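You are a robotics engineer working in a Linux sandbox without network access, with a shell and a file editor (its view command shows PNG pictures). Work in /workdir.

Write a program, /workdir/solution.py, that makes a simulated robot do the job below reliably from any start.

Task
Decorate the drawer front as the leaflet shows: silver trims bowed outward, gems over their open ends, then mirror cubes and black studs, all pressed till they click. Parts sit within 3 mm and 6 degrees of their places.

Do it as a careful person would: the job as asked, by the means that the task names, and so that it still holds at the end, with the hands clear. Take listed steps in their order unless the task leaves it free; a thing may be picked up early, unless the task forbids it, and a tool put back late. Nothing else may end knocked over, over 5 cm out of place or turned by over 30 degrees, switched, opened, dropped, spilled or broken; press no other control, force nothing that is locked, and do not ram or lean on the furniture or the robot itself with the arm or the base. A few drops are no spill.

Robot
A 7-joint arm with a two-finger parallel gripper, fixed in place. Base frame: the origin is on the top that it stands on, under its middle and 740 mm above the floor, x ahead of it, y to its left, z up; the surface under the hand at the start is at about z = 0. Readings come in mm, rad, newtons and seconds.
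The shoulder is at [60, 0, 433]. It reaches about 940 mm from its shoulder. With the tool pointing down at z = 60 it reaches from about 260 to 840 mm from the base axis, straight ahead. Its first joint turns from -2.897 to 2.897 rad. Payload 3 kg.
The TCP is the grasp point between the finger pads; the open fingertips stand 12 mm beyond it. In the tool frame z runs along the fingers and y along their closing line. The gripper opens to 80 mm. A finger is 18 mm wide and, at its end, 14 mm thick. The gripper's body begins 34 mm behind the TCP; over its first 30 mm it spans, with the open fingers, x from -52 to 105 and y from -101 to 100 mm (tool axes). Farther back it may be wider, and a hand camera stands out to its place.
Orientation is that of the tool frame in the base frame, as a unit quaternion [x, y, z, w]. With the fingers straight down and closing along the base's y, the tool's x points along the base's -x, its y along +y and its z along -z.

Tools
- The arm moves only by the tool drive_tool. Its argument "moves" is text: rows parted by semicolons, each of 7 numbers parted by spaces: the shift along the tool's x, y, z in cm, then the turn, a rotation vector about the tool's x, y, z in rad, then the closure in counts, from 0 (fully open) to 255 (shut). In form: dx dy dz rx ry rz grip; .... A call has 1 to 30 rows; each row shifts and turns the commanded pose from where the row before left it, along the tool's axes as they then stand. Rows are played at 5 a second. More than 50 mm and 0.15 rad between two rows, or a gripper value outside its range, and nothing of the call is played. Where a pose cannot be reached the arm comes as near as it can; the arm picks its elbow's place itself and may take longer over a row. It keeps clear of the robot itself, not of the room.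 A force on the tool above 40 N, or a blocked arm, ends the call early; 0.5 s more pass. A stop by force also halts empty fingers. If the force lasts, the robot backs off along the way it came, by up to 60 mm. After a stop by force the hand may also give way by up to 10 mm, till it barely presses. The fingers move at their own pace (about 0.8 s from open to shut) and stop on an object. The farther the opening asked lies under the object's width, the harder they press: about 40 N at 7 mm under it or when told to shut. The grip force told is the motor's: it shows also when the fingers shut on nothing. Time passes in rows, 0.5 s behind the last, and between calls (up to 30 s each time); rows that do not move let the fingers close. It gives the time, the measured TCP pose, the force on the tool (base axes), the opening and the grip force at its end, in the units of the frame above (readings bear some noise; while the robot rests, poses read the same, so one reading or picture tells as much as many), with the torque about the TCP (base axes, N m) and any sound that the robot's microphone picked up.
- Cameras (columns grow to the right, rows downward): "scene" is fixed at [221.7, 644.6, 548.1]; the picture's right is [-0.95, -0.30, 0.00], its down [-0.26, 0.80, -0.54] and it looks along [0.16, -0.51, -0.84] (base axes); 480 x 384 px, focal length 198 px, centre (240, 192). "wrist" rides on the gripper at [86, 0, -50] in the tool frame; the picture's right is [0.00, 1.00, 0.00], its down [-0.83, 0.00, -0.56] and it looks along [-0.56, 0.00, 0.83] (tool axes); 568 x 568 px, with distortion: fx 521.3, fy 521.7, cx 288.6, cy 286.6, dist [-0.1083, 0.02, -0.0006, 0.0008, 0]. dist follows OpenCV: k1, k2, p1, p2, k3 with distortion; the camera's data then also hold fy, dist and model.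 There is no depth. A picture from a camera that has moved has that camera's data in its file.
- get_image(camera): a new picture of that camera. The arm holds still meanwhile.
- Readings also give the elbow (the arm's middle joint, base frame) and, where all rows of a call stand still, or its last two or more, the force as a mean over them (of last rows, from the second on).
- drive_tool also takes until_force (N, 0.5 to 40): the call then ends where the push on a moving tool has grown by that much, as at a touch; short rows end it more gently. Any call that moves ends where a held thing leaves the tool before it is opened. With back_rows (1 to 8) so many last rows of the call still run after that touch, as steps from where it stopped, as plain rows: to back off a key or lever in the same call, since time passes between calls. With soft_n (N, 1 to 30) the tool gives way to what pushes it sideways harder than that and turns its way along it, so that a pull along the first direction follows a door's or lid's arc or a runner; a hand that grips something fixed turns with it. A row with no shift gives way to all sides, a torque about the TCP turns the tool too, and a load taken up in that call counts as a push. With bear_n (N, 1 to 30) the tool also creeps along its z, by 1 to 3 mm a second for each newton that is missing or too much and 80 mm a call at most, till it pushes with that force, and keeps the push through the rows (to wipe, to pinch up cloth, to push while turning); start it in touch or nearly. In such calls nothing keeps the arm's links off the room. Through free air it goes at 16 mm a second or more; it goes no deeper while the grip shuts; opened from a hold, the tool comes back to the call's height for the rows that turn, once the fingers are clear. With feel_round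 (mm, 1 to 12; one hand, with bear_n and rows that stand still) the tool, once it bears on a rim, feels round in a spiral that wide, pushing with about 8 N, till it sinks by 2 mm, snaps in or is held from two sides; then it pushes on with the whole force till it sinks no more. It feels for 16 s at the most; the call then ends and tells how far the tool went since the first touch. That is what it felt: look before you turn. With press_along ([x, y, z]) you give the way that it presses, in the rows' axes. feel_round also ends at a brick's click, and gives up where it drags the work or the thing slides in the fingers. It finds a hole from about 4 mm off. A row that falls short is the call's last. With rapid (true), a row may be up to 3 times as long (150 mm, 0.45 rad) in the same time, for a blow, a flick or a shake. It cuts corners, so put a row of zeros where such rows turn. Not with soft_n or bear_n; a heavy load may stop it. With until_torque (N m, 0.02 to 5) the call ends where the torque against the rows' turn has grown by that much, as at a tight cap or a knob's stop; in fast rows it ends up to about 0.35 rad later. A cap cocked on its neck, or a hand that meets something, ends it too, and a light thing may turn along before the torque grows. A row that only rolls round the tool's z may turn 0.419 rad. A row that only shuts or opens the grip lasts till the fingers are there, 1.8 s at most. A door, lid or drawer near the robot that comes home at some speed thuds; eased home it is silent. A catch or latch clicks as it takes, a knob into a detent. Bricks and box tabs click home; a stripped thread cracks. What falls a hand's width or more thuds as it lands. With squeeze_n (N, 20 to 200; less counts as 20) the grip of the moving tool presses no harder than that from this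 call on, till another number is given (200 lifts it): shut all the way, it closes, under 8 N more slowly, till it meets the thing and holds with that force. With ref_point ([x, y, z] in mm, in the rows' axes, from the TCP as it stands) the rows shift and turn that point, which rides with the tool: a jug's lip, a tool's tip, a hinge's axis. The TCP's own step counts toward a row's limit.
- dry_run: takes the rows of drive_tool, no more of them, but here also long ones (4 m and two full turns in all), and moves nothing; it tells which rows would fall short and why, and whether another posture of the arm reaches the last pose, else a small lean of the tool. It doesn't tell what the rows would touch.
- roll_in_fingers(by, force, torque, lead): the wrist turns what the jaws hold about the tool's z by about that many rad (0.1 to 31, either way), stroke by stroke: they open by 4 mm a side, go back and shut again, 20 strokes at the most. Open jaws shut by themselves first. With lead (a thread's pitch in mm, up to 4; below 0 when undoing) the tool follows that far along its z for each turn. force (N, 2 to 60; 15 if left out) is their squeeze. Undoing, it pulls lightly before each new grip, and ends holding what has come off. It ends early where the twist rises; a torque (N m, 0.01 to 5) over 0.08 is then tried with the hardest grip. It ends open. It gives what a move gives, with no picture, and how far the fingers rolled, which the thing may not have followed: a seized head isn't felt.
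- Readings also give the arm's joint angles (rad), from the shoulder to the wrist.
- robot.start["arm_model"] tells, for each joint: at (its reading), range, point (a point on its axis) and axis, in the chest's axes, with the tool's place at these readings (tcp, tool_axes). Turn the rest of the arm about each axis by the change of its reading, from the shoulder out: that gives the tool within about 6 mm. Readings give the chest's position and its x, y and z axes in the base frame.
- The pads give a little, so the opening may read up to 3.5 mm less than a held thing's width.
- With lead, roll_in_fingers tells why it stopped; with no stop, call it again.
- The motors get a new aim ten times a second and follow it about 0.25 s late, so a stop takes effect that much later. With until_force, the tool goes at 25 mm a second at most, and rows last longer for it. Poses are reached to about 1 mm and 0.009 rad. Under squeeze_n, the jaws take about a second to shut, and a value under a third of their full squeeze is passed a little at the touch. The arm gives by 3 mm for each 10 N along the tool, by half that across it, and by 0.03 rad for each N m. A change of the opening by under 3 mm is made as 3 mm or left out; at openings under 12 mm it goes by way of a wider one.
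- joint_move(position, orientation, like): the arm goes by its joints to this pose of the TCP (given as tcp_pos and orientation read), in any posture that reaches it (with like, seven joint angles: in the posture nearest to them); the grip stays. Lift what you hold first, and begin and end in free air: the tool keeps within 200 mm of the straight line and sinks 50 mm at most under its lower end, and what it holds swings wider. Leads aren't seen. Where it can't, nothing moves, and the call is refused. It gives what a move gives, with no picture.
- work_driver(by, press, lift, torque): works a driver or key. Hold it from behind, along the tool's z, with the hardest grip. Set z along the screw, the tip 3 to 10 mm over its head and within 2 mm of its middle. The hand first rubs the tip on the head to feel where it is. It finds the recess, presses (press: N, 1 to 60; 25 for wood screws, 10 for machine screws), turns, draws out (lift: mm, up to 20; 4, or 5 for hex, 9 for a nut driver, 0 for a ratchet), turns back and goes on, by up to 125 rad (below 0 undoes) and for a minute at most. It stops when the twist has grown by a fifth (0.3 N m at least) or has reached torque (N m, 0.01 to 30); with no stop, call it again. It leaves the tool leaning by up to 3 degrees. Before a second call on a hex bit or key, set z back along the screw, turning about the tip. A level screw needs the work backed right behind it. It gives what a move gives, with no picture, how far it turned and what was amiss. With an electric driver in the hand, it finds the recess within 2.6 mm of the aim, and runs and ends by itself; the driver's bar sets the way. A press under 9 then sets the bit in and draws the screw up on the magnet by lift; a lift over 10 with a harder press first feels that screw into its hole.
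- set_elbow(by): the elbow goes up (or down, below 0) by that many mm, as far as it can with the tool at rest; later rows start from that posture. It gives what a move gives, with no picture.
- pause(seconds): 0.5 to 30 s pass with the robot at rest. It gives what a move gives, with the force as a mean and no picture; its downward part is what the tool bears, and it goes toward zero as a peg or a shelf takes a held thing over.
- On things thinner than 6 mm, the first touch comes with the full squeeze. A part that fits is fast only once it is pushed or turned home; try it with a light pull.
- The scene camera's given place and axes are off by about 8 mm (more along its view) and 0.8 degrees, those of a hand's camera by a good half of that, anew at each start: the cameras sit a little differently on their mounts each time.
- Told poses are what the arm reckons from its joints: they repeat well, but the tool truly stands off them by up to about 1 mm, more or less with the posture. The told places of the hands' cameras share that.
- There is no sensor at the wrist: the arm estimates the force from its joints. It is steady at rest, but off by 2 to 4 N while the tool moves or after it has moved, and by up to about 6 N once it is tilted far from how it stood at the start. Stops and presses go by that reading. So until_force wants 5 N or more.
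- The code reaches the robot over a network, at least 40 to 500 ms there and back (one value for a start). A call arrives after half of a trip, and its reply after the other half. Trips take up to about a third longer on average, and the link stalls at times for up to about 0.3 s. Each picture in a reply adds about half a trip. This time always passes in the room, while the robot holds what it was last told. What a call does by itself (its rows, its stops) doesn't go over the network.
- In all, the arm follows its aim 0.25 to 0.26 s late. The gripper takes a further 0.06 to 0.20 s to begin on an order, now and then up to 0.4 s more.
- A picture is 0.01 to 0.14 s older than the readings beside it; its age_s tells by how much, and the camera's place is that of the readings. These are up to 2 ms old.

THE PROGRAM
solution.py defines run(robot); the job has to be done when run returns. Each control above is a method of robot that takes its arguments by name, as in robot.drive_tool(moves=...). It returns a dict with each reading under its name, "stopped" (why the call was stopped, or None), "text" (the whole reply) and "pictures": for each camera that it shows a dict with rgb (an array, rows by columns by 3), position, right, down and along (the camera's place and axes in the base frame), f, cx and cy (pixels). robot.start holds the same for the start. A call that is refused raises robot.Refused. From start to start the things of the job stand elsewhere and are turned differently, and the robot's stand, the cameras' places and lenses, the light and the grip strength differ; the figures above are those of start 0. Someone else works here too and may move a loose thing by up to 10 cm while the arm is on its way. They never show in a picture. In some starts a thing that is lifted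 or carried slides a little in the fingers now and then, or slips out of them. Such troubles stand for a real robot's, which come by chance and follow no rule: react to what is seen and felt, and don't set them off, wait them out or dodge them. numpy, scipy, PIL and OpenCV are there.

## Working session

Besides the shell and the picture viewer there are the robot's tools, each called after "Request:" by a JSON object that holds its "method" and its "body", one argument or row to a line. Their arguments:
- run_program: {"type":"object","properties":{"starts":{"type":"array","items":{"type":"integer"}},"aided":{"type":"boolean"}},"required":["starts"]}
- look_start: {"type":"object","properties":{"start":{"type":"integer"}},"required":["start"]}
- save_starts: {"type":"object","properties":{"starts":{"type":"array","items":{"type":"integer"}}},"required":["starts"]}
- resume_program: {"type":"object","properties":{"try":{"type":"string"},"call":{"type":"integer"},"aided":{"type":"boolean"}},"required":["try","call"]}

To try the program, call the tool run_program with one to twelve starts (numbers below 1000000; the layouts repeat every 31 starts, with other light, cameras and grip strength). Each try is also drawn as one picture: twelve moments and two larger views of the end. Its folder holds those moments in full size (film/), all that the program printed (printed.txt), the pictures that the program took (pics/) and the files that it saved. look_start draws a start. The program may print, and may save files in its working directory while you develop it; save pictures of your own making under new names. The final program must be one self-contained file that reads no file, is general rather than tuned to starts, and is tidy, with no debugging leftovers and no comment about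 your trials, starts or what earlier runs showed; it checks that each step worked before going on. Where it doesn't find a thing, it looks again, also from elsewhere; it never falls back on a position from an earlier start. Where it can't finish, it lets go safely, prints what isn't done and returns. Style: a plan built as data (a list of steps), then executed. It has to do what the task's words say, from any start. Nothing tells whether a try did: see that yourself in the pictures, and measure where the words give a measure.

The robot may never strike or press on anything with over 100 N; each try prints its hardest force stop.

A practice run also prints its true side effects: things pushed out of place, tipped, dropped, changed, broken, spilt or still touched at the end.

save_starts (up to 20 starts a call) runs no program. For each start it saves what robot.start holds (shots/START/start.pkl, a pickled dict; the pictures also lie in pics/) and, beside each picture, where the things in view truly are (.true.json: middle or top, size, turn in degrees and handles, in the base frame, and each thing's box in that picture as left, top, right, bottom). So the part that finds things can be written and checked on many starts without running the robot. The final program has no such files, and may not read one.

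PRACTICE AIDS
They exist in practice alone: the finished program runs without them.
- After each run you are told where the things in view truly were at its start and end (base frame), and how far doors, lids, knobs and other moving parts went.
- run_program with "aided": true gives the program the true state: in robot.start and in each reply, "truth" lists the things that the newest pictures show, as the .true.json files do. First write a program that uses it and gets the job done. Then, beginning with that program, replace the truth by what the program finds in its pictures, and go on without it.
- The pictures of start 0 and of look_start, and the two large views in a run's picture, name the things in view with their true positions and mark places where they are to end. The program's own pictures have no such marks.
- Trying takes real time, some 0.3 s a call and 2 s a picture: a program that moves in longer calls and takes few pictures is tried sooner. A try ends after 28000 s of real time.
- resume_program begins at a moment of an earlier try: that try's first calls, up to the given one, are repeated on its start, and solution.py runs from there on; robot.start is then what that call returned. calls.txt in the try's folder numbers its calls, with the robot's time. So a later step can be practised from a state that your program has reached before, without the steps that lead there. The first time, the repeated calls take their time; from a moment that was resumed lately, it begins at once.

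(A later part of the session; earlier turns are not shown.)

```bash
cd /workdir; python3 dev/sheet.py | tail -n +130 | cut -c1-220
```

```text
17 tcp [310.4, 297.8, 287.5] [0.0, 1.0, 0.0, 0.0] scene [  55.9 -493.   552.9] 192.2 (384, 480, 3) wr 521.3 (568, 568, 3)
     bowed trim [([678.0, 343.0, 22.0], 63.0), ([269.0, -64.0, 22.0], -131.0)] [42.0, 100.0, 24.0]
     gem plug [([777.0, 234.0, 25.0], -179.0), ([846.0, 320.0, 25.0], 143.0), ([394.0, -137.0, 25.0], -152.0), ([332.0, -247.0, 25.0], 167.0)] [40.0, 38.0, 31.0]
     mirror cube [([739.0, 159.0, 22.0], -143.0), ([705.0, 97.0, 22.0], 81.0), ([523.0, -57.0, 22.0], -133.0), ([470.0, -110.0, 22.0], -128.0)] [24.0, 24.0, 24.0]
     black gem stud [([779.0, 409.0, 19.0], 85.0), ([226.0, -139.0, 19.0], -93.0)] [20.0, 20.0, 18.0]
     drawer front [([499.0, 131.0, 24.0], -135.0)] [450.0, 161.0, 28.0]
     green project board [([530.0, 99.0, 13.0], -135.0)] [870.0, 330.0, 26.0]
18 tcp [-11.6, 436.8, 311.7] [0.0, 1.0, 0.0, 0.0] scene [220.  645.6 707.4] 235.9 (384, 480, 3) wr 521.3 (568, 568, 3)
     bowed trim [([234.0, 545.0, 22.0], -94.0), ([236.0, -55.0, 22.0], -86.0)] [42.0, 100.0, 24.0]
     gem plug [([402.0, 357.0, 25.0], -178.0), ([422.0, 671.0, 25.0], 90.0), ([434.0, -57.0, 25.0], -38.0), ([268.0, -231.0, 13.0], 7.0)] [40.0, 38.0, 31.0]
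     mirror cube [([410.0, 435.0, 22.0], -98.0), ([429.0, 280.0, 22.0], -43.0), ([410.0, 130.0, 22.0], -88.0), ([410.0, 55.0, 22.0], -83.0)] [24.0, 24.0, 24.0]
     black gem stud [([248.0, 674.0, 19.0], -132.0)] [20.0, 20.0, 18.0]
     drawer front [([260.0, 245.0, 24.0], -90.0)] [450.0, 161.0, 28.0]
19 tcp [406.4, 382.9, 296.6] [0.001, 1.0, 0.0, 0.0] scene [ 55.9 497.8 548.5] 209.7 (384, 480, 3) wr 521.3 (568, 568, 3)
     bowed trim [([234.0, 645.0, 22.0], -94.0), ([236.0, 45.0, 22.0], -86.0)] [42.0, 100.0, 24.0]
     gem plug [([422.0, 661.0, 25.0], -59.0), ([408.0, 760.0, 25.0], 75.0), ([439.0, -27.0, 25.0], 20.0), ([285.0, -42.0, 25.0], 116.0)] [40.0, 38.0, 31.0]
     mirror cube [([427.0, 519.0, 22.0], 128.0), ([410.0, 460.0, 22.0], -93.0), ([415.0, 244.0, 22.0], 23.0), ([410.0, 155.0, 22.0], -83.0)] [24.0, 24.0, 24.0]
     black gem stud [([225.0, 730.0, 19.0], -90.0), ([225.0, -40.0, 19.0], -90.0)] [20.0, 20.0, 18.0]
     leaflet [([577.0, 345.0, 133.0], -90.0)] [420.0, 193.0, 265.0]
     green project board [([305.0, 345.0, 13.0], -90.0)] [870.0, 330.0, 26.0]
     drawer front [([260.0, 345.0, 24.0], -90.0)] [450.0, 161.0, 28.0]
20 tcp [482.0, -34.7, 319.9] [0.0, 1.0, 0.002, 0.0] scene [400.1 641.5 550.7] 245.7 (384, 480, 3) wr 521.3 (568, 568, 3)
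     bowed trim [([622.0, 290.0, 22.0], -139.0), ([198.0, -135.0, 22.0], -131.0)] [42.0, 100.0, 24.0]
     gem plug [([716.0, 223.0, 25.0], -112.0), ([783.0, 288.0, 25.0], -137.0), ([381.0, -245.0, 25.0], 30.0), ([267.0, -254.0, 25.0], 31.0)] [40.0, 38.0, 31.0]
     mirror cube [([681.0, 129.0, 22.0], -117.0), ([566.0, 12.0, 22.0], 171.0), ([453.0, -127.0, 22.0], -133.0), ([400.0, -180.0, 22.0], -128.0)] [24.0, 24.0, 24.0]
     black gem stud [([711.0, 357.0, 19.0], -113.0)] [20.0, 20.0, 18.0]
     leaflet [([652.0, -164.0, 133.0], -135.0)] [420.0, 193.0, 265.0]
     green project board [([460.0, 28.0, 13.0], -135.0)] [870.0, 330.0, 26.0]
     drawer front [([428.0, 60.0, 24.0], -135.0)] [450.0, 161.0, 28.0]
21 tcp [458.5, 316.4, 266.6] [0.0, 1.0, 0.0, 0.0] scene [ 55.8 498.1 548.4] 208.8 (384, 480, 3) wr 521.3 (568, 568, 3)
     bowed trim [([234.0, 645.0, 22.0], -94.0), ([236.0, 45.0, 22.0], -86.0)] [42.0, 100.0, 24.0]
     gem plug [([437.0, 390.0, 25.0], 82.0), ([348.0, 715.0, 25.0], -79.0), ([394.0, -15.0, 25.0], -149.0), ([408.0, -117.0, 13.0], 39.0)] [40.0, 38.0, 31.0]
     mirror cube [([423.0, 575.0, 22.0], -161.0), ([410.0, 460.0, 22.0], -93.0), ([410.0, 230.0, 22.0], -88.0), ([410.0, 155.0, 22.0], -83.0)] [24.0, 24.0, 24.0]
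     black gem stud [([242.0, 761.0, 19.0], 174.0), ([224.0, -15.0, 19.0], 159.0)] [20.0, 20.0, 18.0]
     leaflet [([577.0, 345.0, 133.0], -90.0)] [420.0, 193.0, 265.0]
     green project board [([305.0, 345.0, 13.0], -90.0)] [870.0, 330.0, 26.0]
     drawer front [([260.0, 345.0, 24.0], -90.0)] [450.0, 161.0, 28.0]
22 tcp [16.1, 401.7, 287.6] [-0.001, 1.0, 0.0, 0.0] scene [397.6 644.9 549.1] 171.7 (384, 480, 3) wr 521.3 (568, 568, 3)
     bowed trim [([245.0, 621.0, 22.0], -81.0), ([236.0, 45.0, 22.0], -86.0)] [42.0, 100.0, 24.0]
     gem plug [([407.0, 454.0, 25.0], -98.0), ([304.0, 729.0, 25.0], 115.0), ([428.0, 54.0, 25.0], 69.0), ([388.0, -33.0, 25.0], 50.0)] [40.0, 38.0, 31.0]
     mirror cube [([410.0, 535.0, 22.0], -98.0), ([399.0, 368.0, 22.0], 127.0), ([410.0, 230.0, 22.0], -88.0), ([406.0, 165.0, 22.0], 18.0)] [24.0, 24.0, 24.0]
     black gem stud [([237.0, 700.0, 19.0], -133.0)] [20.0, 20.0, 18.0]
     drawer front [([260.0, 345.0, 24.0], -90.0)] [450.0, 161.0, 28.0]
     green project board [([305.0, 345.0, 13.0], -90.0)] [870.0, 330.0, 26.0]
23 tcp [165.5, 466.7, 297.3] [0.002, 1.0, 0.0, 0.0] scene [ 399.6 -641.4  710.9] 209.4 (384, 480, 3) wr 521.3 (568, 568, 3)
     bowed trim [([234.0, 645.0, 22.0], -94.0), ([236.0, 45.0, 22.0], -86.0)] [42.0, 100.0, 24.0]
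     gem plug [([385.0, 666.0, 25.0], 178.0), ([432.0, 86.0, 25.0], 3.0), ([273.0, -41.0, 25.0], -180.0)] [40.0, 38.0, 31.0]
     mirror cube [([398.0, 548.0, 22.0], -112.0), ([391.0, 493.0, 22.0], 68.0), ([410.0, 230.0, 22.0], -88.0), ([410.0, 155.0, 22.0], -83.0)] [24.0, 24.0, 24.0]
     drawer front [([260.0, 345.0, 24.0], -90.0)] [450.0, 161.0, 28.0]
     green project board [([305.0, 345.0, 13.0], -90.0)] [870.0, 330.0, 26.0]
24 tcp [484.3, 34.0, 291.8] [-0.001, 1.0, 0.0, 0.0] scene [ 218.9 -641.9  710.3] 187.4 (384, 480, 3) wr 521.3 (568, 568, 3)
     bowed trim [([234.0, 445.0, 22.0], -94.0), ([236.0, -155.0, 22.0], -86.0)] [42.0, 100.0, 24.0]
     gem plug [([419.0, -191.0, 25.0], -136.0), ([324.0, -188.0, 25.0], 5.0)] [40.0, 38.0, 31.0]
     mirror cube [([399.0, 173.0, 22.0], -51.0), ([410.0, 30.0, 22.0], -88.0), ([412.0, -83.0, 22.0], 159.0)] [24.0, 24.0, 24.0]
     leaflet [([582.0, 30.0, 133.0], -89.0)] [420.0, 193.0, 265.0]
     green project board [([305.0, 145.0, 13.0], -90.0)] [870.0, 330.0, 26.0]
     drawer front [([260.0, 145.0, 24.0], -90.0)] [450.0, 161.0, 28.0]
25 tcp [147.3, 386.7, 277.9] [-0.001, 1.0, 0.0, 0.0] scene [ 403.8 -641.6  711.8] 213.8 (384, 480, 3) wr 521.3 (568, 568, 3)
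     bowed trim [([234.0, 645.0, 22.0], -94.0), ([236.0, 45.0, 22.0], -86.0)] [42.0, 100.0, 24.0]
     gem plug [([423.0, 393.0, 25.0], -4.0), ([392.0, -10.0, 25.0], -136.0), ([279.0, -89.0, 25.0], 34.0)] [40.0, 38.0, 31.0]
     mirror cube [([410.0, 535.0, 22.0], -98.0), ([410.0, 460.0, 22.0], -93.0), ([410.0, 230.0, 22.0], -88.0), ([391.0, 144.0, 22.0], 119.0)] [24.0, 24.0, 24.0]
     black gem stud [([256.0, -27.0, 19.0], 164.0)] [20.0, 20.0, 18.0]
     drawer front [([260.0, 345.0, 24.0], -90.0)] [450.0, 161.0, 28.0]
     green project board [([305.0, 345.0, 13.0], -90.0)] [870.0, 330.0, 26.0]
26 tcp [439.4, -200.1, 317.5] [0.0, 1.0, 0.0, 0.0] scene [222.7 641.7 551.1] 223.0 (384, 480, 3) wr 521.3 (568, 568, 3)
     bowed trim [([657.0, 325.0, 22.0], -139.0), ([233.0, -100.0, 22.0], -131.0)] [42.0, 100.0, 24.0]
     gem plug [([733.0, 268.0, 25.0], 132.0), ([861.0, 277.0, 25.0], 46.0), ([341.0, -250.0, 25.0], -118.0), ([236.0, -335.0, 18.0], 97.0)] [40.0, 38.0, 31.0]
     mirror cube [([704.0, 124.0, 22.0], -143.0), ([612.0, 49.0, 22.0], -37.0), ([506.0, -67.0, 22.0], -122.0), ([412.0, -170.0, 22.0], -125.0)] [24.0, 24.0, 24.0]
     black gem stud [([694.0, 377.0, 19.0], 146.0)] [20.0, 20.0, 18.0]
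     leaflet [([697.0, -130.0, 133.0], -135.0)] [420.0, 193.0, 265.0]
     green project board [([495.0, 64.0, 13.0], -135.0)] [870.0, 330.0, 26.0]
     drawer front [([463.0, 95.0, 24.0], -135.0)] [450.0, 161.0, 28.0]
27 tcp [443.4, 342.0, 318.0] [0.0, 1.0, 0.0, 0.0] scene [ 55.  646.7 708.4] 245.5 (384, 480, 3) wr 521.3 (568, 568, 3)
     bowed trim [([234.0, 595.0, 22.0], -94.0), ([236.0, -5.0, 22.0], -86.0)] [42.0, 100.0, 24.0]
     gem plug [([376.0, 633.0, 25.0], -38.0), ([369.0, 711.0, 25.0], 161.0), ([416.0, -107.0, 25.0], -173.0), ([297.0, -162.0, 13.0], -32.0)] [40.0, 38.0, 31.0]
     mirror cube [([421.0, 525.0, 22.0], -57.0), ([410.0, 374.0, 22.0], 104.0), ([415.0, 206.0, 22.0], -134.0), ([410.0, 105.0, 22.0], -83.0)] [24.0, 24.0, 24.0]
     black gem stud [([225.0, 680.0, 19.0], -90.0), ([225.0, -90.0, 19.0], -90.0)] [20.0, 20.0, 18.0]
     leaflet [([577.0, 295.0, 133.0], -90.0)] [420.0, 193.0, 265.0]
     green project board [([305.0, 295.0, 13.0], -90.0)] [870.0, 330.0, 26.0]
     drawer front [([260.0, 295.0, 24.0], -90.0)] [450.0, 161.0, 28.0]
28 tcp [271.7, 451.7, 351.2] [0.001, 1.0, 0.0, 0.0] scene [ 55.2 645.7 549. ] 203.7 (384, 480, 3) wr 521.3 (568, 568, 3)
     bowed trim [([234.0, 645.0, 22.0], -94.0), ([251.0, 55.0, 22.0], 132.0)] [42.0, 100.0, 24.0]
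     gem plug [([444.0, 668.0, 25.0], -2.0), ([422.0, 754.0, 25.0], -123.0), ([389.0, 43.0, 25.0], -164.0), ([221.0, -86.0, 25.0], 124.0)] [40.0, 38.0, 31.0]
     mirror cube [([427.0, 527.0, 22.0], -173.0), ([425.0, 479.0, 22.0], -127.0), ([428.0, 264.0, 22.0], -58.0), ([410.0, 155.0, 22.0], -83.0)] [24.0, 24.0, 24.0]
     black gem stud [([240.0, 704.0, 19.0], -145.0), ([270.0, -33.0, 19.0], -13.0)] [20.0, 20.0, 18.0]
     drawer front [([260.0, 345.0, 24.0], -90.0)] [450.0, 161.0, 28.0]
     green project board [([305.0, 345.0, 13.0], -90.0)] [870.0, 330.0, 26.0]
     leaflet [([582.0, 349.0, 133.0], -91.0)] [420.0, 193.0, 265.0]
29 tcp [-63.5, 525.3, 285.4] [0.0, 1.0, 0.0, 0.0] scene [397.3 498.  547. ] 160.9 (384, 480, 3) wr 521.3 (568, 568, 3)
     bowed trim [([234.0, 645.0, 22.0], -94.0), ([236.0, 45.0, 22.0], -86.0)] [42.0, 100.0, 24.0]
     gem plug [([423.0, 630.0, 25.0], -84.0), ([354.0, 753.0, 25.0], 18.0), ([442.0, -14.0, 25.0], 110.0), ([286.0, -60.0, 25.0], 75.0)] [40.0, 38.0, 31.0]
     mirror cube [([426.0, 568.0, 22.0], 68.0), ([426.0, 410.0, 22.0], -155.0), ([418.0, 212.0, 22.0], 137.0), ([410.0, 155.0, 22.0], -83.0)] [24.0, 24.0, 24.0]
     black gem stud [([257.0, 731.0, 19.0], -99.0), ([234.0, -44.0, 19.0], 141.0)] [20.0, 20.0, 18.0]
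30 tcp [85.6, 378.5, 304.1] [0.001, 1.0, 0.0, -0.001] scene [398.2 645.6 547.5] 160.9 (384, 480, 3) wr 521.3 (568, 568, 3)
     bowed trim [([234.0, 595.0, 22.0], -94.0), ([236.0, -5.0, 22.0], -86.0)] [42.0, 100.0, 24.0]
     gem plug [([428.0, 326.0, 25.0], -167.0), ([401.0, 692.0, 25.0], 23.0), ([225.0, -135.0, 25.0], 128.0), ([358.0, -120.0, 25.0], 54.0)] [40.0, 38.0, 31.0]
     mirror cube [([410.0, 485.0, 22.0], -98.0), ([416.0, 416.0, 22.0], -153.0), ([401.0, 207.0, 22.0], -130.0), ([399.0, 83.0, 22.0], 167.0)] [24.0, 24.0, 24.0]
     black gem stud [([253.0, 746.0, 9.0], 128.0)] [20.0, 20.0, 18.0]
     drawer front [([260.0, 295.0, 24.0], -90.0)] [450.0, 161.0, 28.0]
     green project board [([305.0, 295.0, 13.0], -90.0)] [870.0, 330.0, 26.0]
```

View /workdir/dev/sheet0.png

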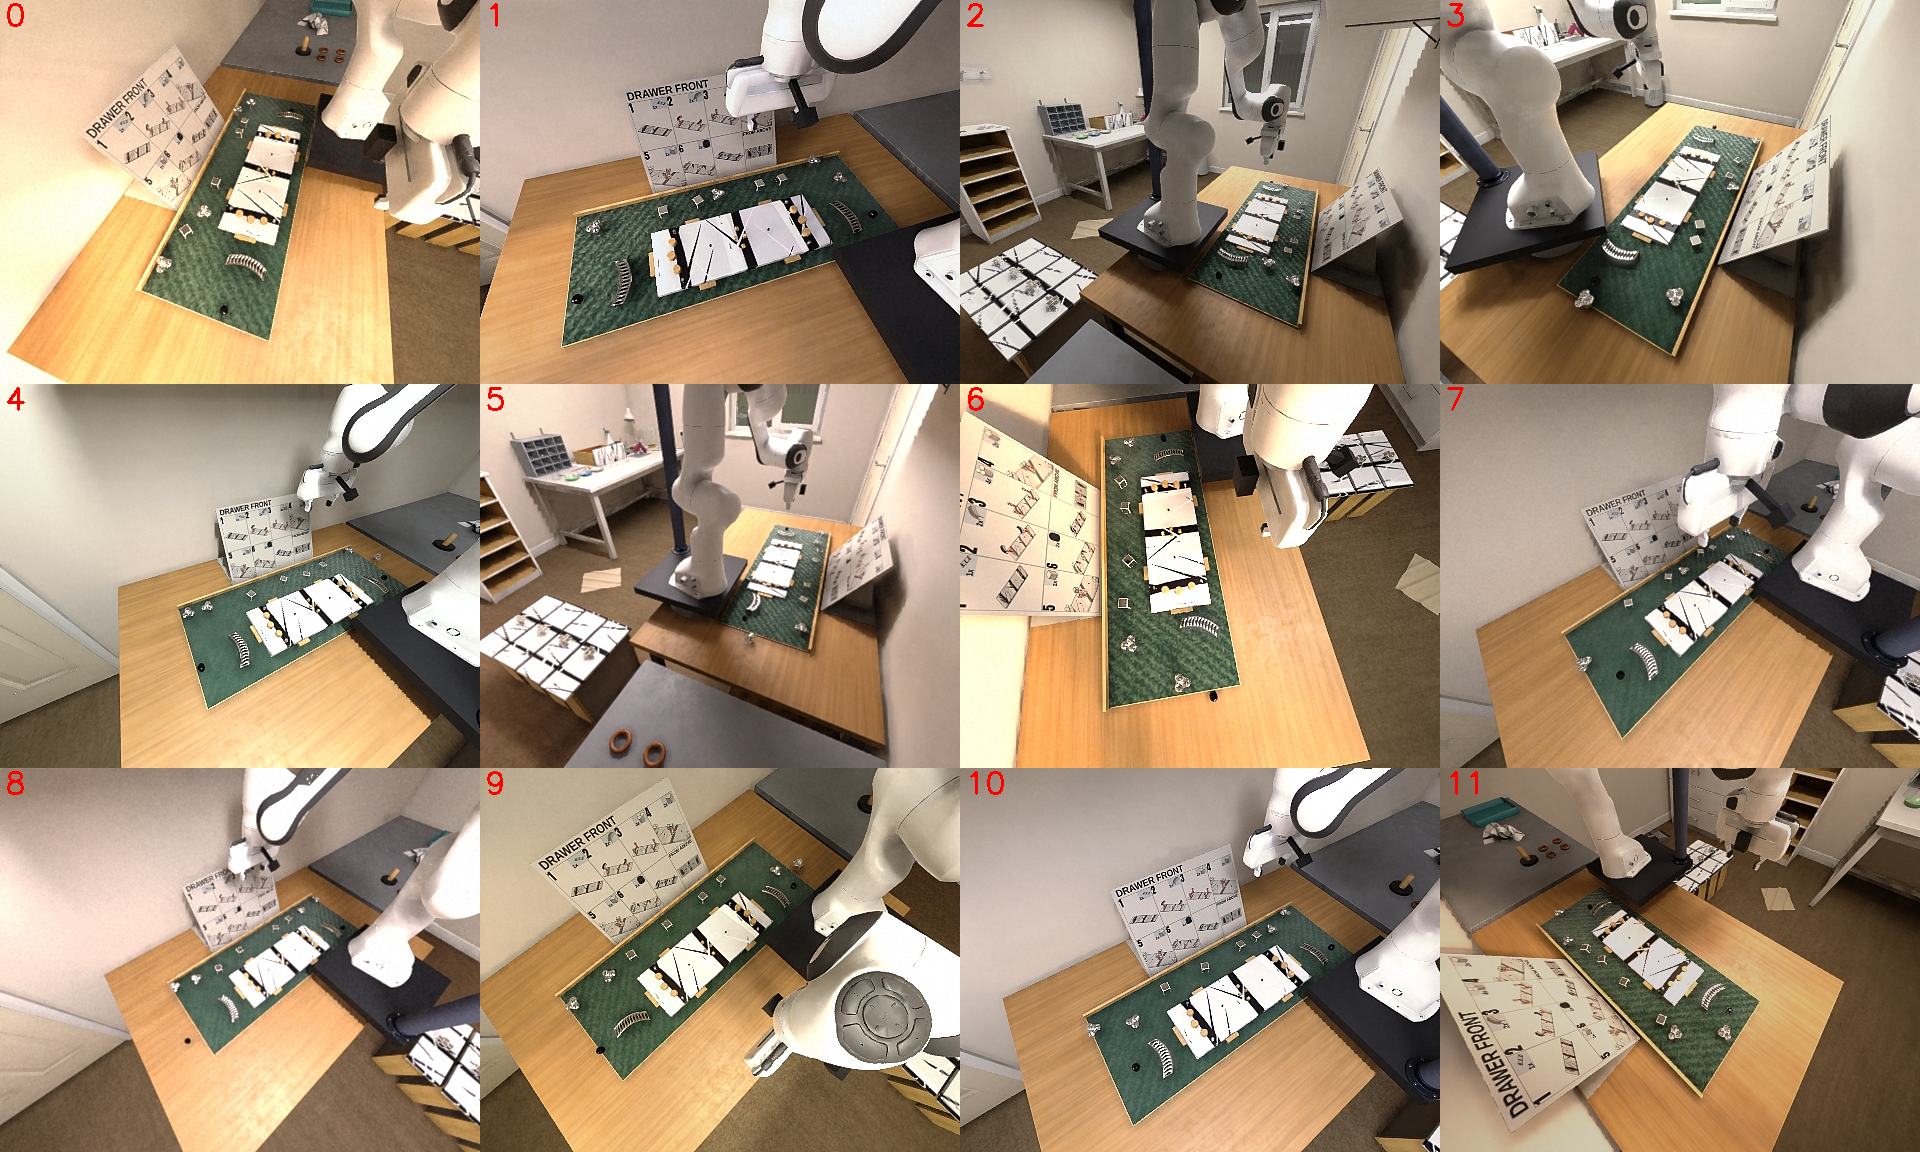

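View /workdir/dev/wsheet0.png

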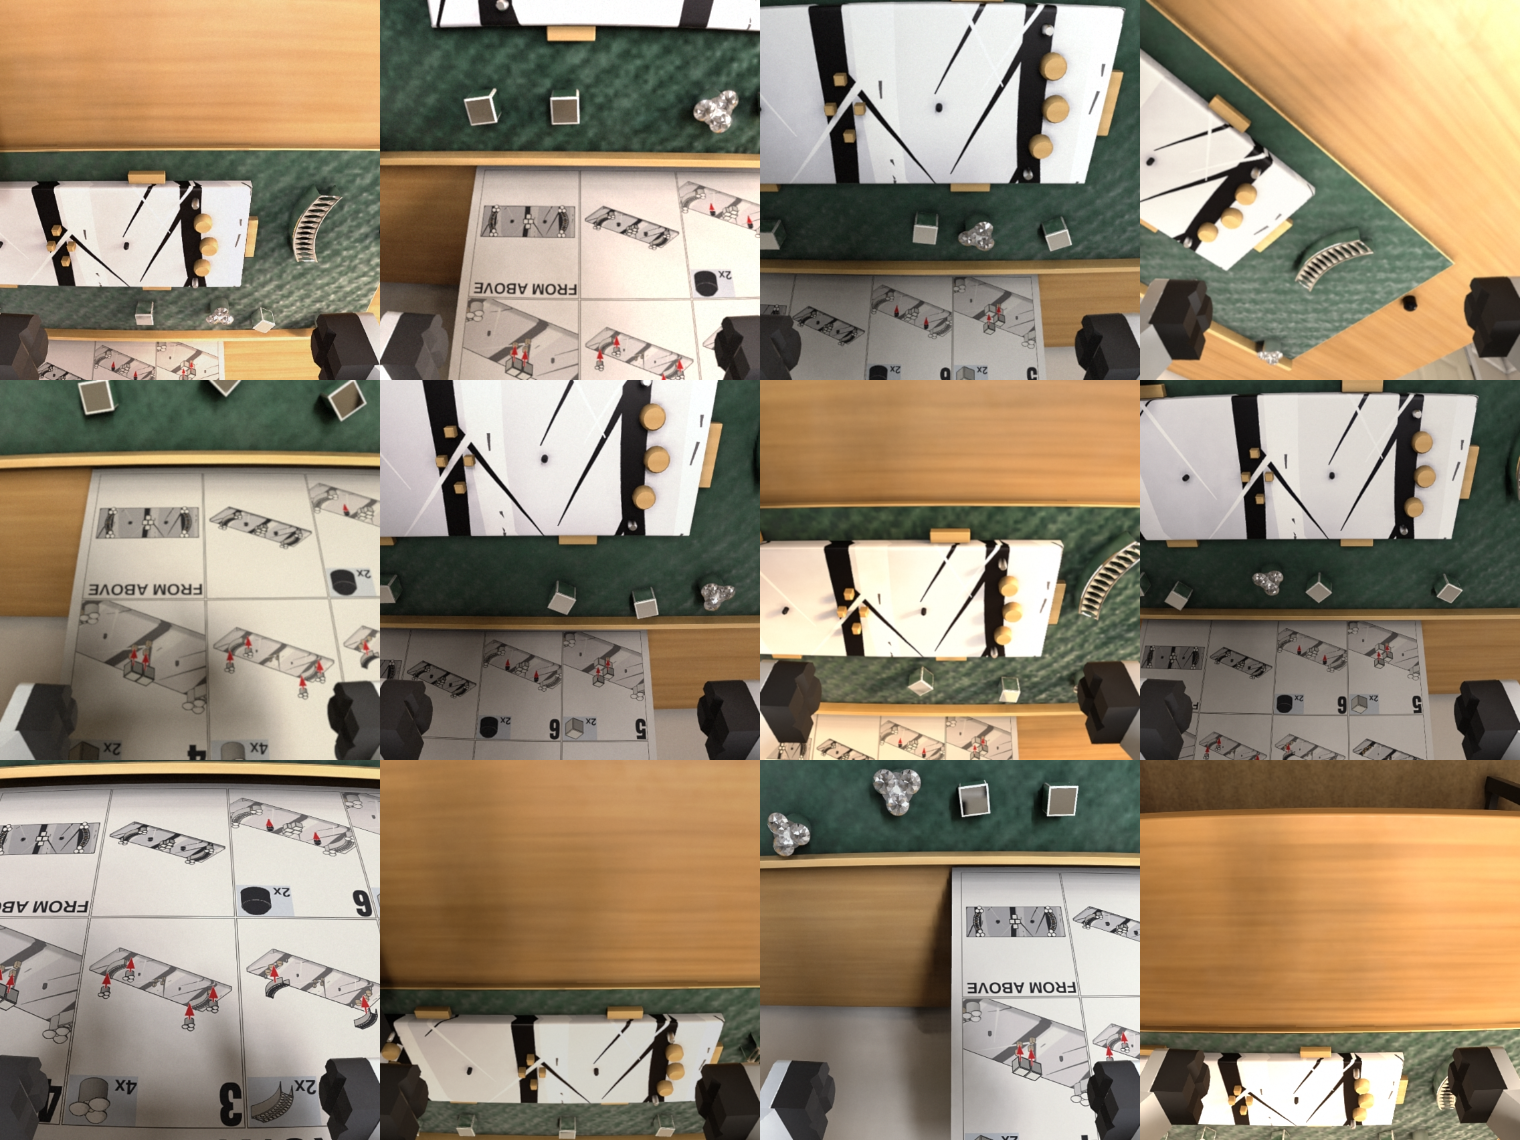

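```bash
cd /workdir; cat > dev/base.py <<'E'
import numpy as np, cv2, pickle
from scipy.spatial.transform import Rotation as Rot
DOWN=np.array([[-1.,0,0],[0,1,0],[0,0,-1]])
def Rz(a): return Rot.from_euler('z',a,degrees=True).as_matrix()
def Ry(a): return Rot.from_euler('y',a,degrees=True).as_matrix()
class Arm:
    def __init__(s,robot):
        s.r=robot; s.last=robot.start; s.grip=0
    def pose(s):
        return np.array(s.last['tcp_pos'],float), Rot.from_quat(s.last['orientation']).as_matrix()
    def go(s,p,R=None,grip=None,step=45,hold=0,**kw):
        p0,R0=s.pose()
        if R is None: R=R0
        if grip is not None: s.grip=grip
        p=np.array(p,float)
        rv=Rot.from_matrix(R0.T@R).as_rotvec()
        n=max(1,int(np.ceil(max(np.linalg.norm(p-p0)/step,np.linalg.norm(rv)/0.14))))
        rows=[];Rc=R0
        for i in range(n):
            d=Rc.T@((p-p0)/n)/10
            rows.append(' '.join('%.4f'%v for v in [*d,*(rv/n)])+' %d'%s.grip)
            Rc=Rc@Rot.from_rotvec(rv/n).as_matrix()
        rows+=['0 0 0 0 0 0 %d'%s.grip]*hold
        for k in range(0,len(rows),30):
            s.last=s.r.drive_tool(moves=';'.join(rows[k:k+30]),**kw)
        return s.last
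    def look(s,target,dist,yaw=0,tilt=0):
        R=Rz(yaw)@Ry(-tilt)@DOWN
        al=R@np.array([-0.5621,0,0.8271])
        cam=np.array(target)-al*dist
        s.go(cam-R@np.array([86,0,-50]),R)
        return s.r.get_image(camera='wrist')
E
cat dev/base.py > solution.py; cat >> solution.py <<'E'
def run(robot):
    a=Arm(robot)
    r=a.look([577,395,133],420,0,20); print(r['text']); print(a.last['text']); print(a.last.keys(), a.last['pictures'].keys())
    for y in (290,395,500):
        for (x,z) in ((610,178),(535,75)):
            a.look([x,y,z],190,0,20); print(a.last['text'])
    a.go([350,395,250],DOWN)
    a.look([260,395,28],420,0,-34); print(a.last['text'])
    for y in (220,395,570):
        a.look([260,y,28],200,0,-34); print(a.last['text'])
        a.look([260,y,28],170,0,0); print(a.last['text'])
    for p in ([234,695,22],[406,417,25],[404,475,22],[227,801,19]):
        a.look(p,160,0,0); print(a.last['text'])
    a.go([300,500,200],DOWN)
E
```

```text
(no output)
```

Request:
{"method": "run_program", "body": {
  "starts": [1],
  "aided": true
}}

```text
start 1: the program ran to its end; ended at 37 s after 38 calls; force stops 0; side effects: none; picture: runs/004_start1/film.png
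truly, at the start (base frame, mm): bowed trim middle [234.0, 695.0, 22.0], turned -94.0 degrees; bowed trim middle [236.0, 95.0, 22.0], turned -86.0 degrees; gem plug middle [406.0, 417.0, 25.0], turned -124.0 degrees; gem plug middle [398.0, 768.0, 25.0], turned -177.0 degrees; gem plug middle [354.0, 34.0, 25.0], turned -62.0 degrees; gem plug middle [446.0, 71.0, 25.0], turned -42.0 degrees; mirror cube middle [399.0, 579.0, 22.0], turned -178.0 degrees; mirror cube middle [404.0, 475.0, 22.0], turned 110.0 degrees; mirror cube middle [410.0, 280.0, 22.0], turned -88.0 degrees; mirror cube middle [410.0, 205.0, 22.0], turned -83.0 degrees; black gem stud middle [227.0, 801.0, 19.0], turned -93.0 degrees; black gem stud middle [225.0, 10.0, 19.0], turned -90.0 degrees; leaflet middle [577.0, 395.0, 133.0], turned -90.0 degrees; green project board middle [305.0, 395.0, 13.0], turned -90.0 degrees; drawer front middle [260.0, 395.0, 24.0], turned -90.0 degrees
truly, at the end (base frame, mm): bowed trim middle [234.0, 695.0, 22.0], turned -94.0 degrees; bowed trim middle [236.0, 95.0, 22.0], turned -86.0 degrees; gem plug middle [406.0, 417.0, 25.0], turned -124.0 degrees; gem plug middle [398.0, 768.0, 25.0], turned -177.0 degrees; gem plug middle [354.0, 34.0, 25.0], turned -62.0 degrees; gem plug middle [446.0, 71.0, 25.0], turned -42.0 degrees; mirror cube middle [399.0, 579.0, 22.0], turned -178.0 degrees; mirror cube middle [404.0, 475.0, 22.0], turned 110.0 degrees; mirror cube middle [410.0, 205.0, 22.0], turned -83.0 degrees; black gem stud middle [227.0, 801.0, 19.0], turned -93.0 degrees; black gem stud middle [225.0, 10.0, 19.0], turned -90.0 degrees; drawer front middle [260.0, 395.0, 24.0], turned -90.0 degrees; green project board middle [305.0, 395.0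, 13.0], turned -90.0 degrees; leaflet middle [577.0, 395.0, 133.0], turned -90.0 degrees
oint angles: [0.756, 0.848, 0.34, 1.646, 0.283, 1.025, 0.834]
elbow: [251.0, 217.9, 584.1]
joints allow a turn about the tool's z of: [1.396, -5.061]
chest position: [0.1, 0.0, 433.0]
chest axes: [[1.0, -0.0001, 0.0], [0.0001, 1.0, 0.0], [0.0, 0.0, 1.0]]
t: 26.0
tcp_pos: [251.0, 569.8, 119.2]
orientation: [0.001, 1.0, 0.004, -0.001]
ft_force: [0.3, -1.5, 1.1]
torque: [0.12, 0.12, 0.17]
grip_width: 80.1
grasp_force: 0.1
joint angles: [1.199, 0.674, 0.044, 1.99, -0.049, 0.471, 1.279]
elbow: [152.0, 245.2, 628.1]
joints allow a turn about the tool's z of: [1.396, -5.585]
chest position: [0.0, 0.0, 433.0]
chest axes: [[1.0, 0.0001, 0.0], [-0.0001, 1.0, 0.0], [0.0, 0.0, 1.0]]
t: 27.3
tcp_pos: [230.3, 694.8, 104.6]
orientation: [0.002, 1.0, -0.002, -0.003]
ft_force: [0.5, -0.8, 1.7]
torque: [0.11, -0.02, -0.01]
grip_width: 80.1
grasp_force: 0.1
joint angles: [1.293, 0.983, 0.045, 1.421, -0.049, 0.744, 1.358]
elbow: [141.0, 298.0, 540.0]
joints allow a turn about the tool's z of: [1.047, -5.411]
chest position: [0.1, 0.0, 433.0]
chest axes: [[1.0, 0.0001, 0.0], [-0.0001, 1.0, 0.0], [0.0, 0.0, 1.0]]
t: 29.7
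tcp_pos: [402.8, 418.0, 106.2]
orientation: [-0.001, 1.0, 0.003, 0.002]
ft_force: [0.7, -1.3, 0.9]
torque: [0.05, 0.09, 0.03]
grip_width: 80.1
grasp_force: 0.0
joint angles: [0.846, 0.599, 0.03, 2.204, -0.051, 0.333, 0.916]
elbow: [220.9, 185.9, 647.9]
joints allow a turn about the tool's z of: [1.92, -5.236]
chest position: [0.1, 0.0, 433.0]
chest axes: [[1.0, -0.0001, 0.0], [0.0001, 1.0, 0.0], [0.0, 0.0, 1.0]]
t: 30.9
tcp_pos: [399.9, 475.1, 104.6]
orientation: [-0.002, 1.0, -0.003, 0.001]
ft_force: [-0.8, 0.2, 0.5]
torque: [0.01, -0.13, 0.11]
grip_width: 80.1
grasp_force: 0.0
joint angles: [0.92, 0.679, 0.028, 2.035, -0.051, 0.431, 0.984]
elbow: [216.9, 210.1, 626.9]
joints allow a turn about the tool's z of: [1.745, -5.236]
chest position: [0.1, 0.0, 433.0]
chest axes: [[1.0, 0.0001, 0.0], [-0.0001, 1.0, 0.0], [0.0, 0.0, 1.0]]
t: 33.7
tcp_pos: [235.4, 777.4, 102.2]
orientation: [0.0, 1.0, 0.001, -0.001]
ft_force: [-0.6, 0.3, 2.3]
torque: [-0.06, -0.09, 0.06]
grip_width: 80.1
grasp_force: 0.1
joint angles: [1.337, 1.503, 0.045, 0.442, -0.047, 1.196, 1.356]
elbow: [131.0, 313.0, 371.9]
out of reach, approached as far as the arm can: row 9 (row 9: the arm is stretched; short by 26.0 mm and 0.0 rad)
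joints allow a turn about the tool's z of: [0.698, -5.061]
chest position: [0.1, 0.0, 433.0]
chest axes: [[1.0, 0.0001, 0.0], [-0.0001, 1.0, 0.0], [0.0, 0.0, 1.0]]
```

```bash
cd /workdir; ls runs/004_start1 runs/004_start1/*/; head -40 runs/004_start1/printed.txt; cat runs/004_start1/calls.txt | cut -c1-200 | head -20
```

```text
runs/004_start1:
calls.txt
film
film.png
pics
printed.txt
solution.py

runs/004_start1/film/:
00_0s.png
01_5s.png
02_5s.png
03_11s.png
04_17s.png
05_17s.png
06_23s.png
07_23s.png
08_30s.png
09_37s.png
10_37s.png
11_37s.png

runs/004_start1/pics/:
000_scene.json
000_scene.png
000_wrist.json
000_wrist.png
002_wrist.json
002_wrist.png
004_wrist.json
004_wrist.png
007_wrist.json
007_wrist.png
009_wrist.json
009_wrist.png
011_wrist.json
011_wrist.png
014_wrist.json
014_wrist.png
016_wrist.json
016_wrist.png
019_wrist.json
019_wrist.png
022_wrist.json
022_wrist.png
024_wrist.json
024_wrist.png
026_wrist.json
026_wrist.png
029_wrist.json
029_wrist.png
031_wrist.json
031_wrist.png
033_wrist.json
033_wrist.png
035_wrist.json
035_wrist.png
038_wrist.json
038_wrist.png
040_wrist.json
040_wrist.png
042_wrist.json
042_wrist.png
taken
t: 1.6
tcp_pos: [334.5, 395.4, 361.6]
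orientation: [0.0, 0.985, 0.0, 0.174]
ft_force: [-0.2, -1.2, 0.4]
torque: [0.13, -0.06, 0.13]
grip_width: 80.1
grasp_force: 0.1
joint angles: [0.733, -0.176, 0.29, 2.513, -0.412, 0.653, 1.335]
elbow: [60.8, 33.1, 757.9]
joints allow a turn about the tool's z of: [0.698, -5.061]
chest position: [0.1, 0.0, 433.0]
chest axes: [[1.0, 0.0001, 0.0], [-0.0001, 1.0, 0.0], [0.0, 0.0, 1.0]]
dict_keys(['stopped', 'text', 't', 'tcp_pos', 'orientation', 'ft_force', 'torque', 'grip_width', 'grasp_force', 'joint angles', 'elbow', "joints allow a turn about the tool's z of", 'chest position', 'chest axes', 'truth', 'pictures']) dict_keys([])
t: 4.2
tcp_pos: [552.8, 290.6, 271.5]
orientation: [0.0, 0.985, 0.0, 0.174]
ft_force: [0.9, 0.4, 0.3]
torque: [-0.06, 0.11, -0.02]
grip_width: 80.1
grasp_force: 0.1
joint angles: [0.454, 0.23, 0.063, 2.314, -0.572, 0.342, 1.033]
elbow: [195.1, 72.1, 722.0]
joints allow a turn about the tool's z of: [2.269, -4.887]
chest position: [0.1, 0.0, 433.0]
chest axes: [[1.0, 0.0, 0.0], [0.0, 1.0, 0.0], [0.0, 0.0, 1.0]]
t: 5.5
tcp_pos: [478.7, 289.8, 168.4]
orientation: [0.001, 0.984, 0.001, 0.175]
ft_force: [-1.2, -0.9, 1.8]
torque: [0.18, 0.02, 0.24]
grip_width: 80.1
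grasp_force: 0.0
joint angles: [0.735, 0.391, -0.215, 2.405, -1.089, 0.112, 1.62]
elbow: [216.0, 116.9, 694.9]
joints allow a turn about the tool's z of: [2.269, -5.411]
chest position: [0.1, 0.0, 433.0]
chest axes: [[1.0, 0.0, 0.0], [0.0, 1.0, 0.0], [0.0, 0.0, 1.0]]
t: 7.7
tcp_pos: [555.2, 394.4, 270.2]
1 1.6 s drive_tool
2 1.6 s get_image
3 4.2 s drive_tool
4 4.3 s get_image
5 5.5 s drive_tool
6 5.5 s get_image
7 7.7 s drive_tool
8 7.8 s get_image
9 9.0 s drive_tool
10 9.2 s get_image
11 10.7 s drive_tool
12 10.7 s get_image
13 11.9 s drive_tool
14 12.0 s get_image
15 13.7 s drive_tool
16 15.3 s drive_tool
17 15.3 s get_image
18 17.4 s drive_tool
19 17.4 s get_image
20 19.1 s drive_tool
```

View /workdir/runs/004_start1/film.png

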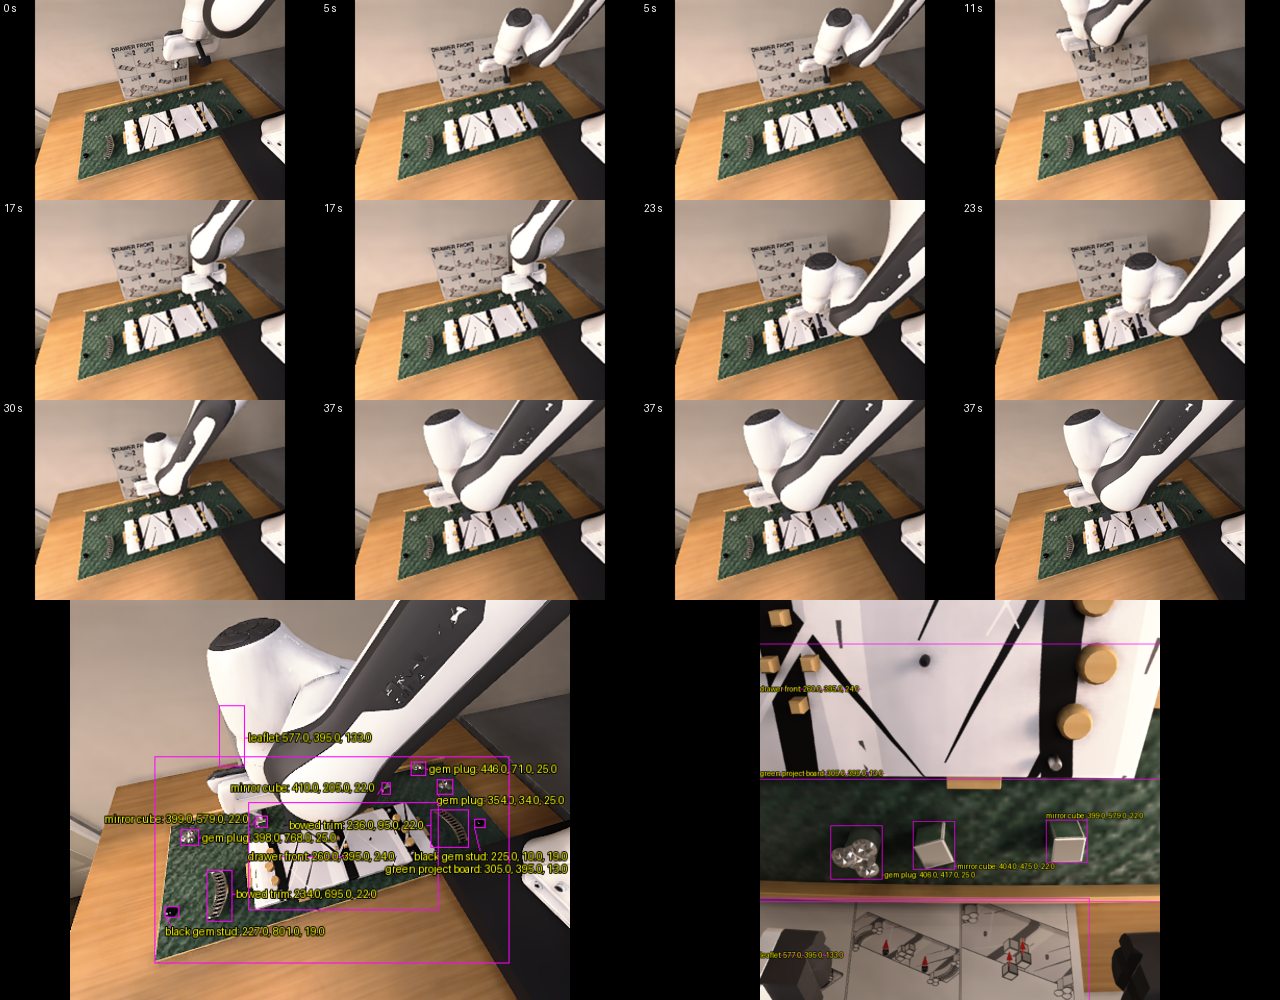

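```bash
cd /workdir; cat > dev/mont.py <<'E'
import sys,cv2,numpy as np
# usage: mont.py out cols scale rot files...
out,cols,sc,rot=sys.argv[1],int(sys.argv[2]),float(sys.argv[3]),int(sys.argv[4])
ims=[]
for f in sys.argv[5:]:
    im=cv2.imread(f)
    if rot: im=im[::-1,::-1].copy()
    im=cv2.resize(im,None,fx=sc,fy=sc,interpolation=cv2.INTER_CUBIC if sc>1 else cv2.INTER_AREA)
    cv2.putText(im,f.split('/')[-1][:-4],(4,16),0,0.5,(0,0,255),1)
    ims.append(im)
h=max(i.shape[0] for i in ims);w=max(i.shape[1] for i in ims)
ims=[cv2.copyMakeBorder(i,0,h-i.shape[0],0,w-i.shape[1],0) for i in ims]
while len(ims)%cols: ims.append(np.zeros_like(ims[0]))
cv2.imwrite(out,np.vstack([np.hstack(ims[i:i+cols]) for i in range(0,len(ims),cols)]))
E
P=runs/004_start1/pics; python3 dev/mont.py dev/a.png 3 1.1 1 $P/014_wrist.png $P/009_wrist.png $P/004_wrist.png $P/016_wrist.png $P/011_wrist.png $P/007_wrist.png; python3 dev/mont.py dev/b.png 1 2 1 $P/002_wrist.png
python3 - <<'E'
import pickle
for s in range(31):
    d=pickle.load(open(f'/workdir/shots/{s}/start.pkl','rb')); print(s,d['chest position'],end='; ')
E
```

```text
0 [0.1, 0.1, 433.0]; 1 [0.1, 0.0, 433.0]; 2 [0.2, 0.1, 433.0]; 3 [0.2, -0.1, 433.1]; 4 [0.2, 0.0, 433.1]; 5 [-0.0, -0.1, 433.1]; 6 [0.4, 0.1, 432.9]; 7 [0.0, 0.0, 432.9]; 8 [-0.2, 0.0, 433.0]; 9 [-0.0, -0.1, 432.9]; 10 [0.1, 0.1, 432.8]; 11 [0.0, 0.0, 433.0]; 12 [0.1, 0.1, 433.0]; 13 [-0.0, 0.0, 433.0]; 14 [-0.0, -0.1, 432.8]; 15 [-0.1, -0.0, 433.0]; 16 [-0.0, 0.0, 433.0]; 17 [0.0, 0.0, 433.0]; 18 [-0.0, 0.1, 433.1]; 19 [-0.0, -0.0, 433.2]; 20 [0.0, -0.1, 433.0]; 21 [-0.1, -0.1, 433.2]; 22 [-0.1, -0.1, 433.1]; 23 [-0.2, 0.0, 433.0]; 24 [0.0, 0.0, 432.9]; 25 [0.2, 0.1, 433.0]; 26 [0.1, 0.1, 433.0]; 27 [0.0, 0.0, 433.2]; 28 [0.1, -0.1, 432.9]; 29 [-0.0, 0.1, 433.0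]; 30 [-0.1, 0.1, 433.1]; 
```

View /workdir/dev/a.png

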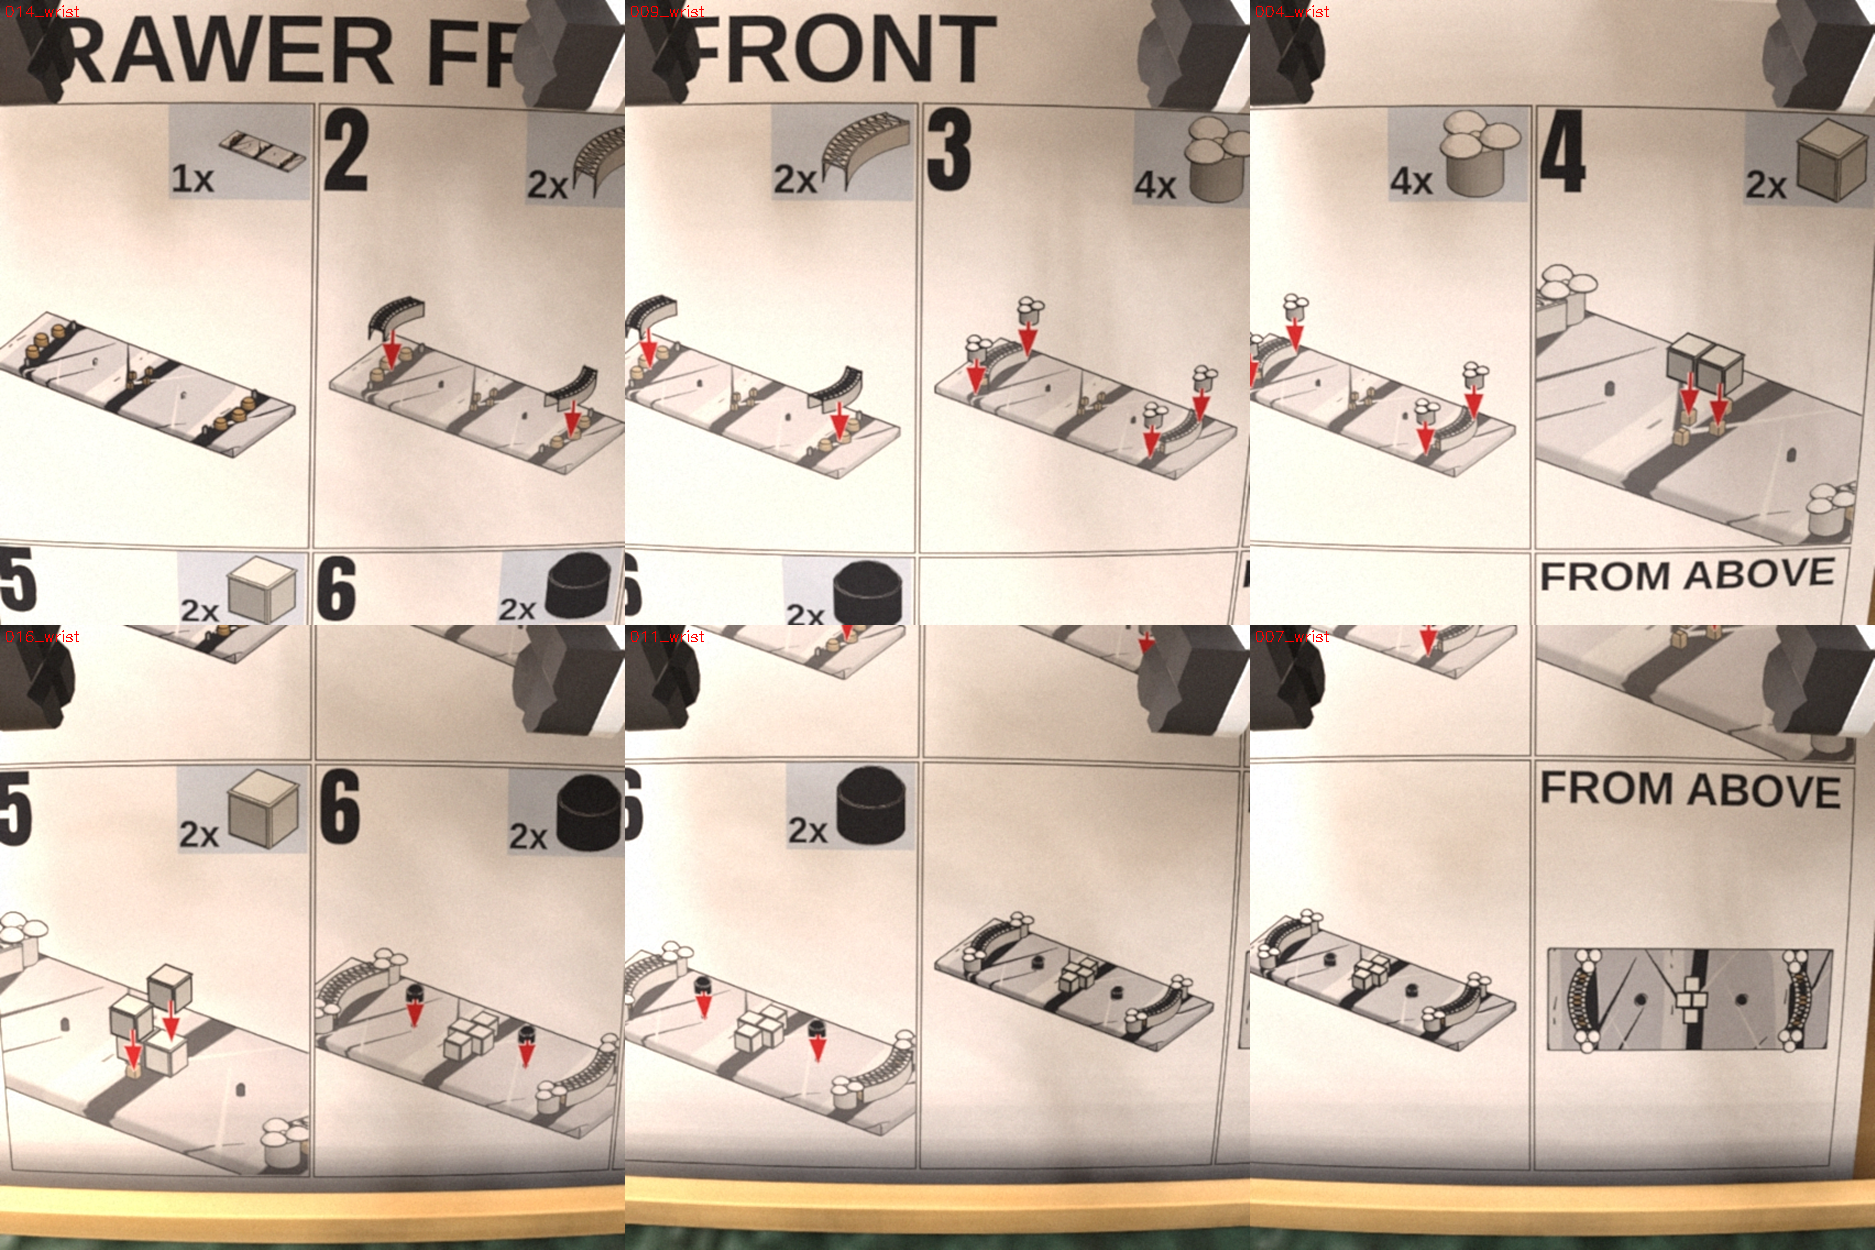

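```bash
cd /workdir; P=runs/004_start1/pics; python3 - <<'E'
import cv2
im=cv2.imread('/workdir/runs/004_start1/pics/007_wrist.png')[::-1,::-1]
cv2.imwrite('/workdir/dev/b.png',cv2.resize(im[280:400,260:545],None,fx=5.5,fy=5.5,interpolation=cv2.INTER_CUBIC))
E
python3 dev/mont.py dev/a.png 3 1.1 0 $P/022_wrist.png $P/026_wrist.png $P/031_wrist.png $P/024_wrist.png $P/029_wrist.png $P/033_wrist.png;python3 dev/mont.py dev/c.png 3 1.1 0 $P/019_wrist.png $P/035_wrist.png $P/038_wrist.png $P/040_wrist.png $P/042_wrist.png
```

```text
(no output)
```

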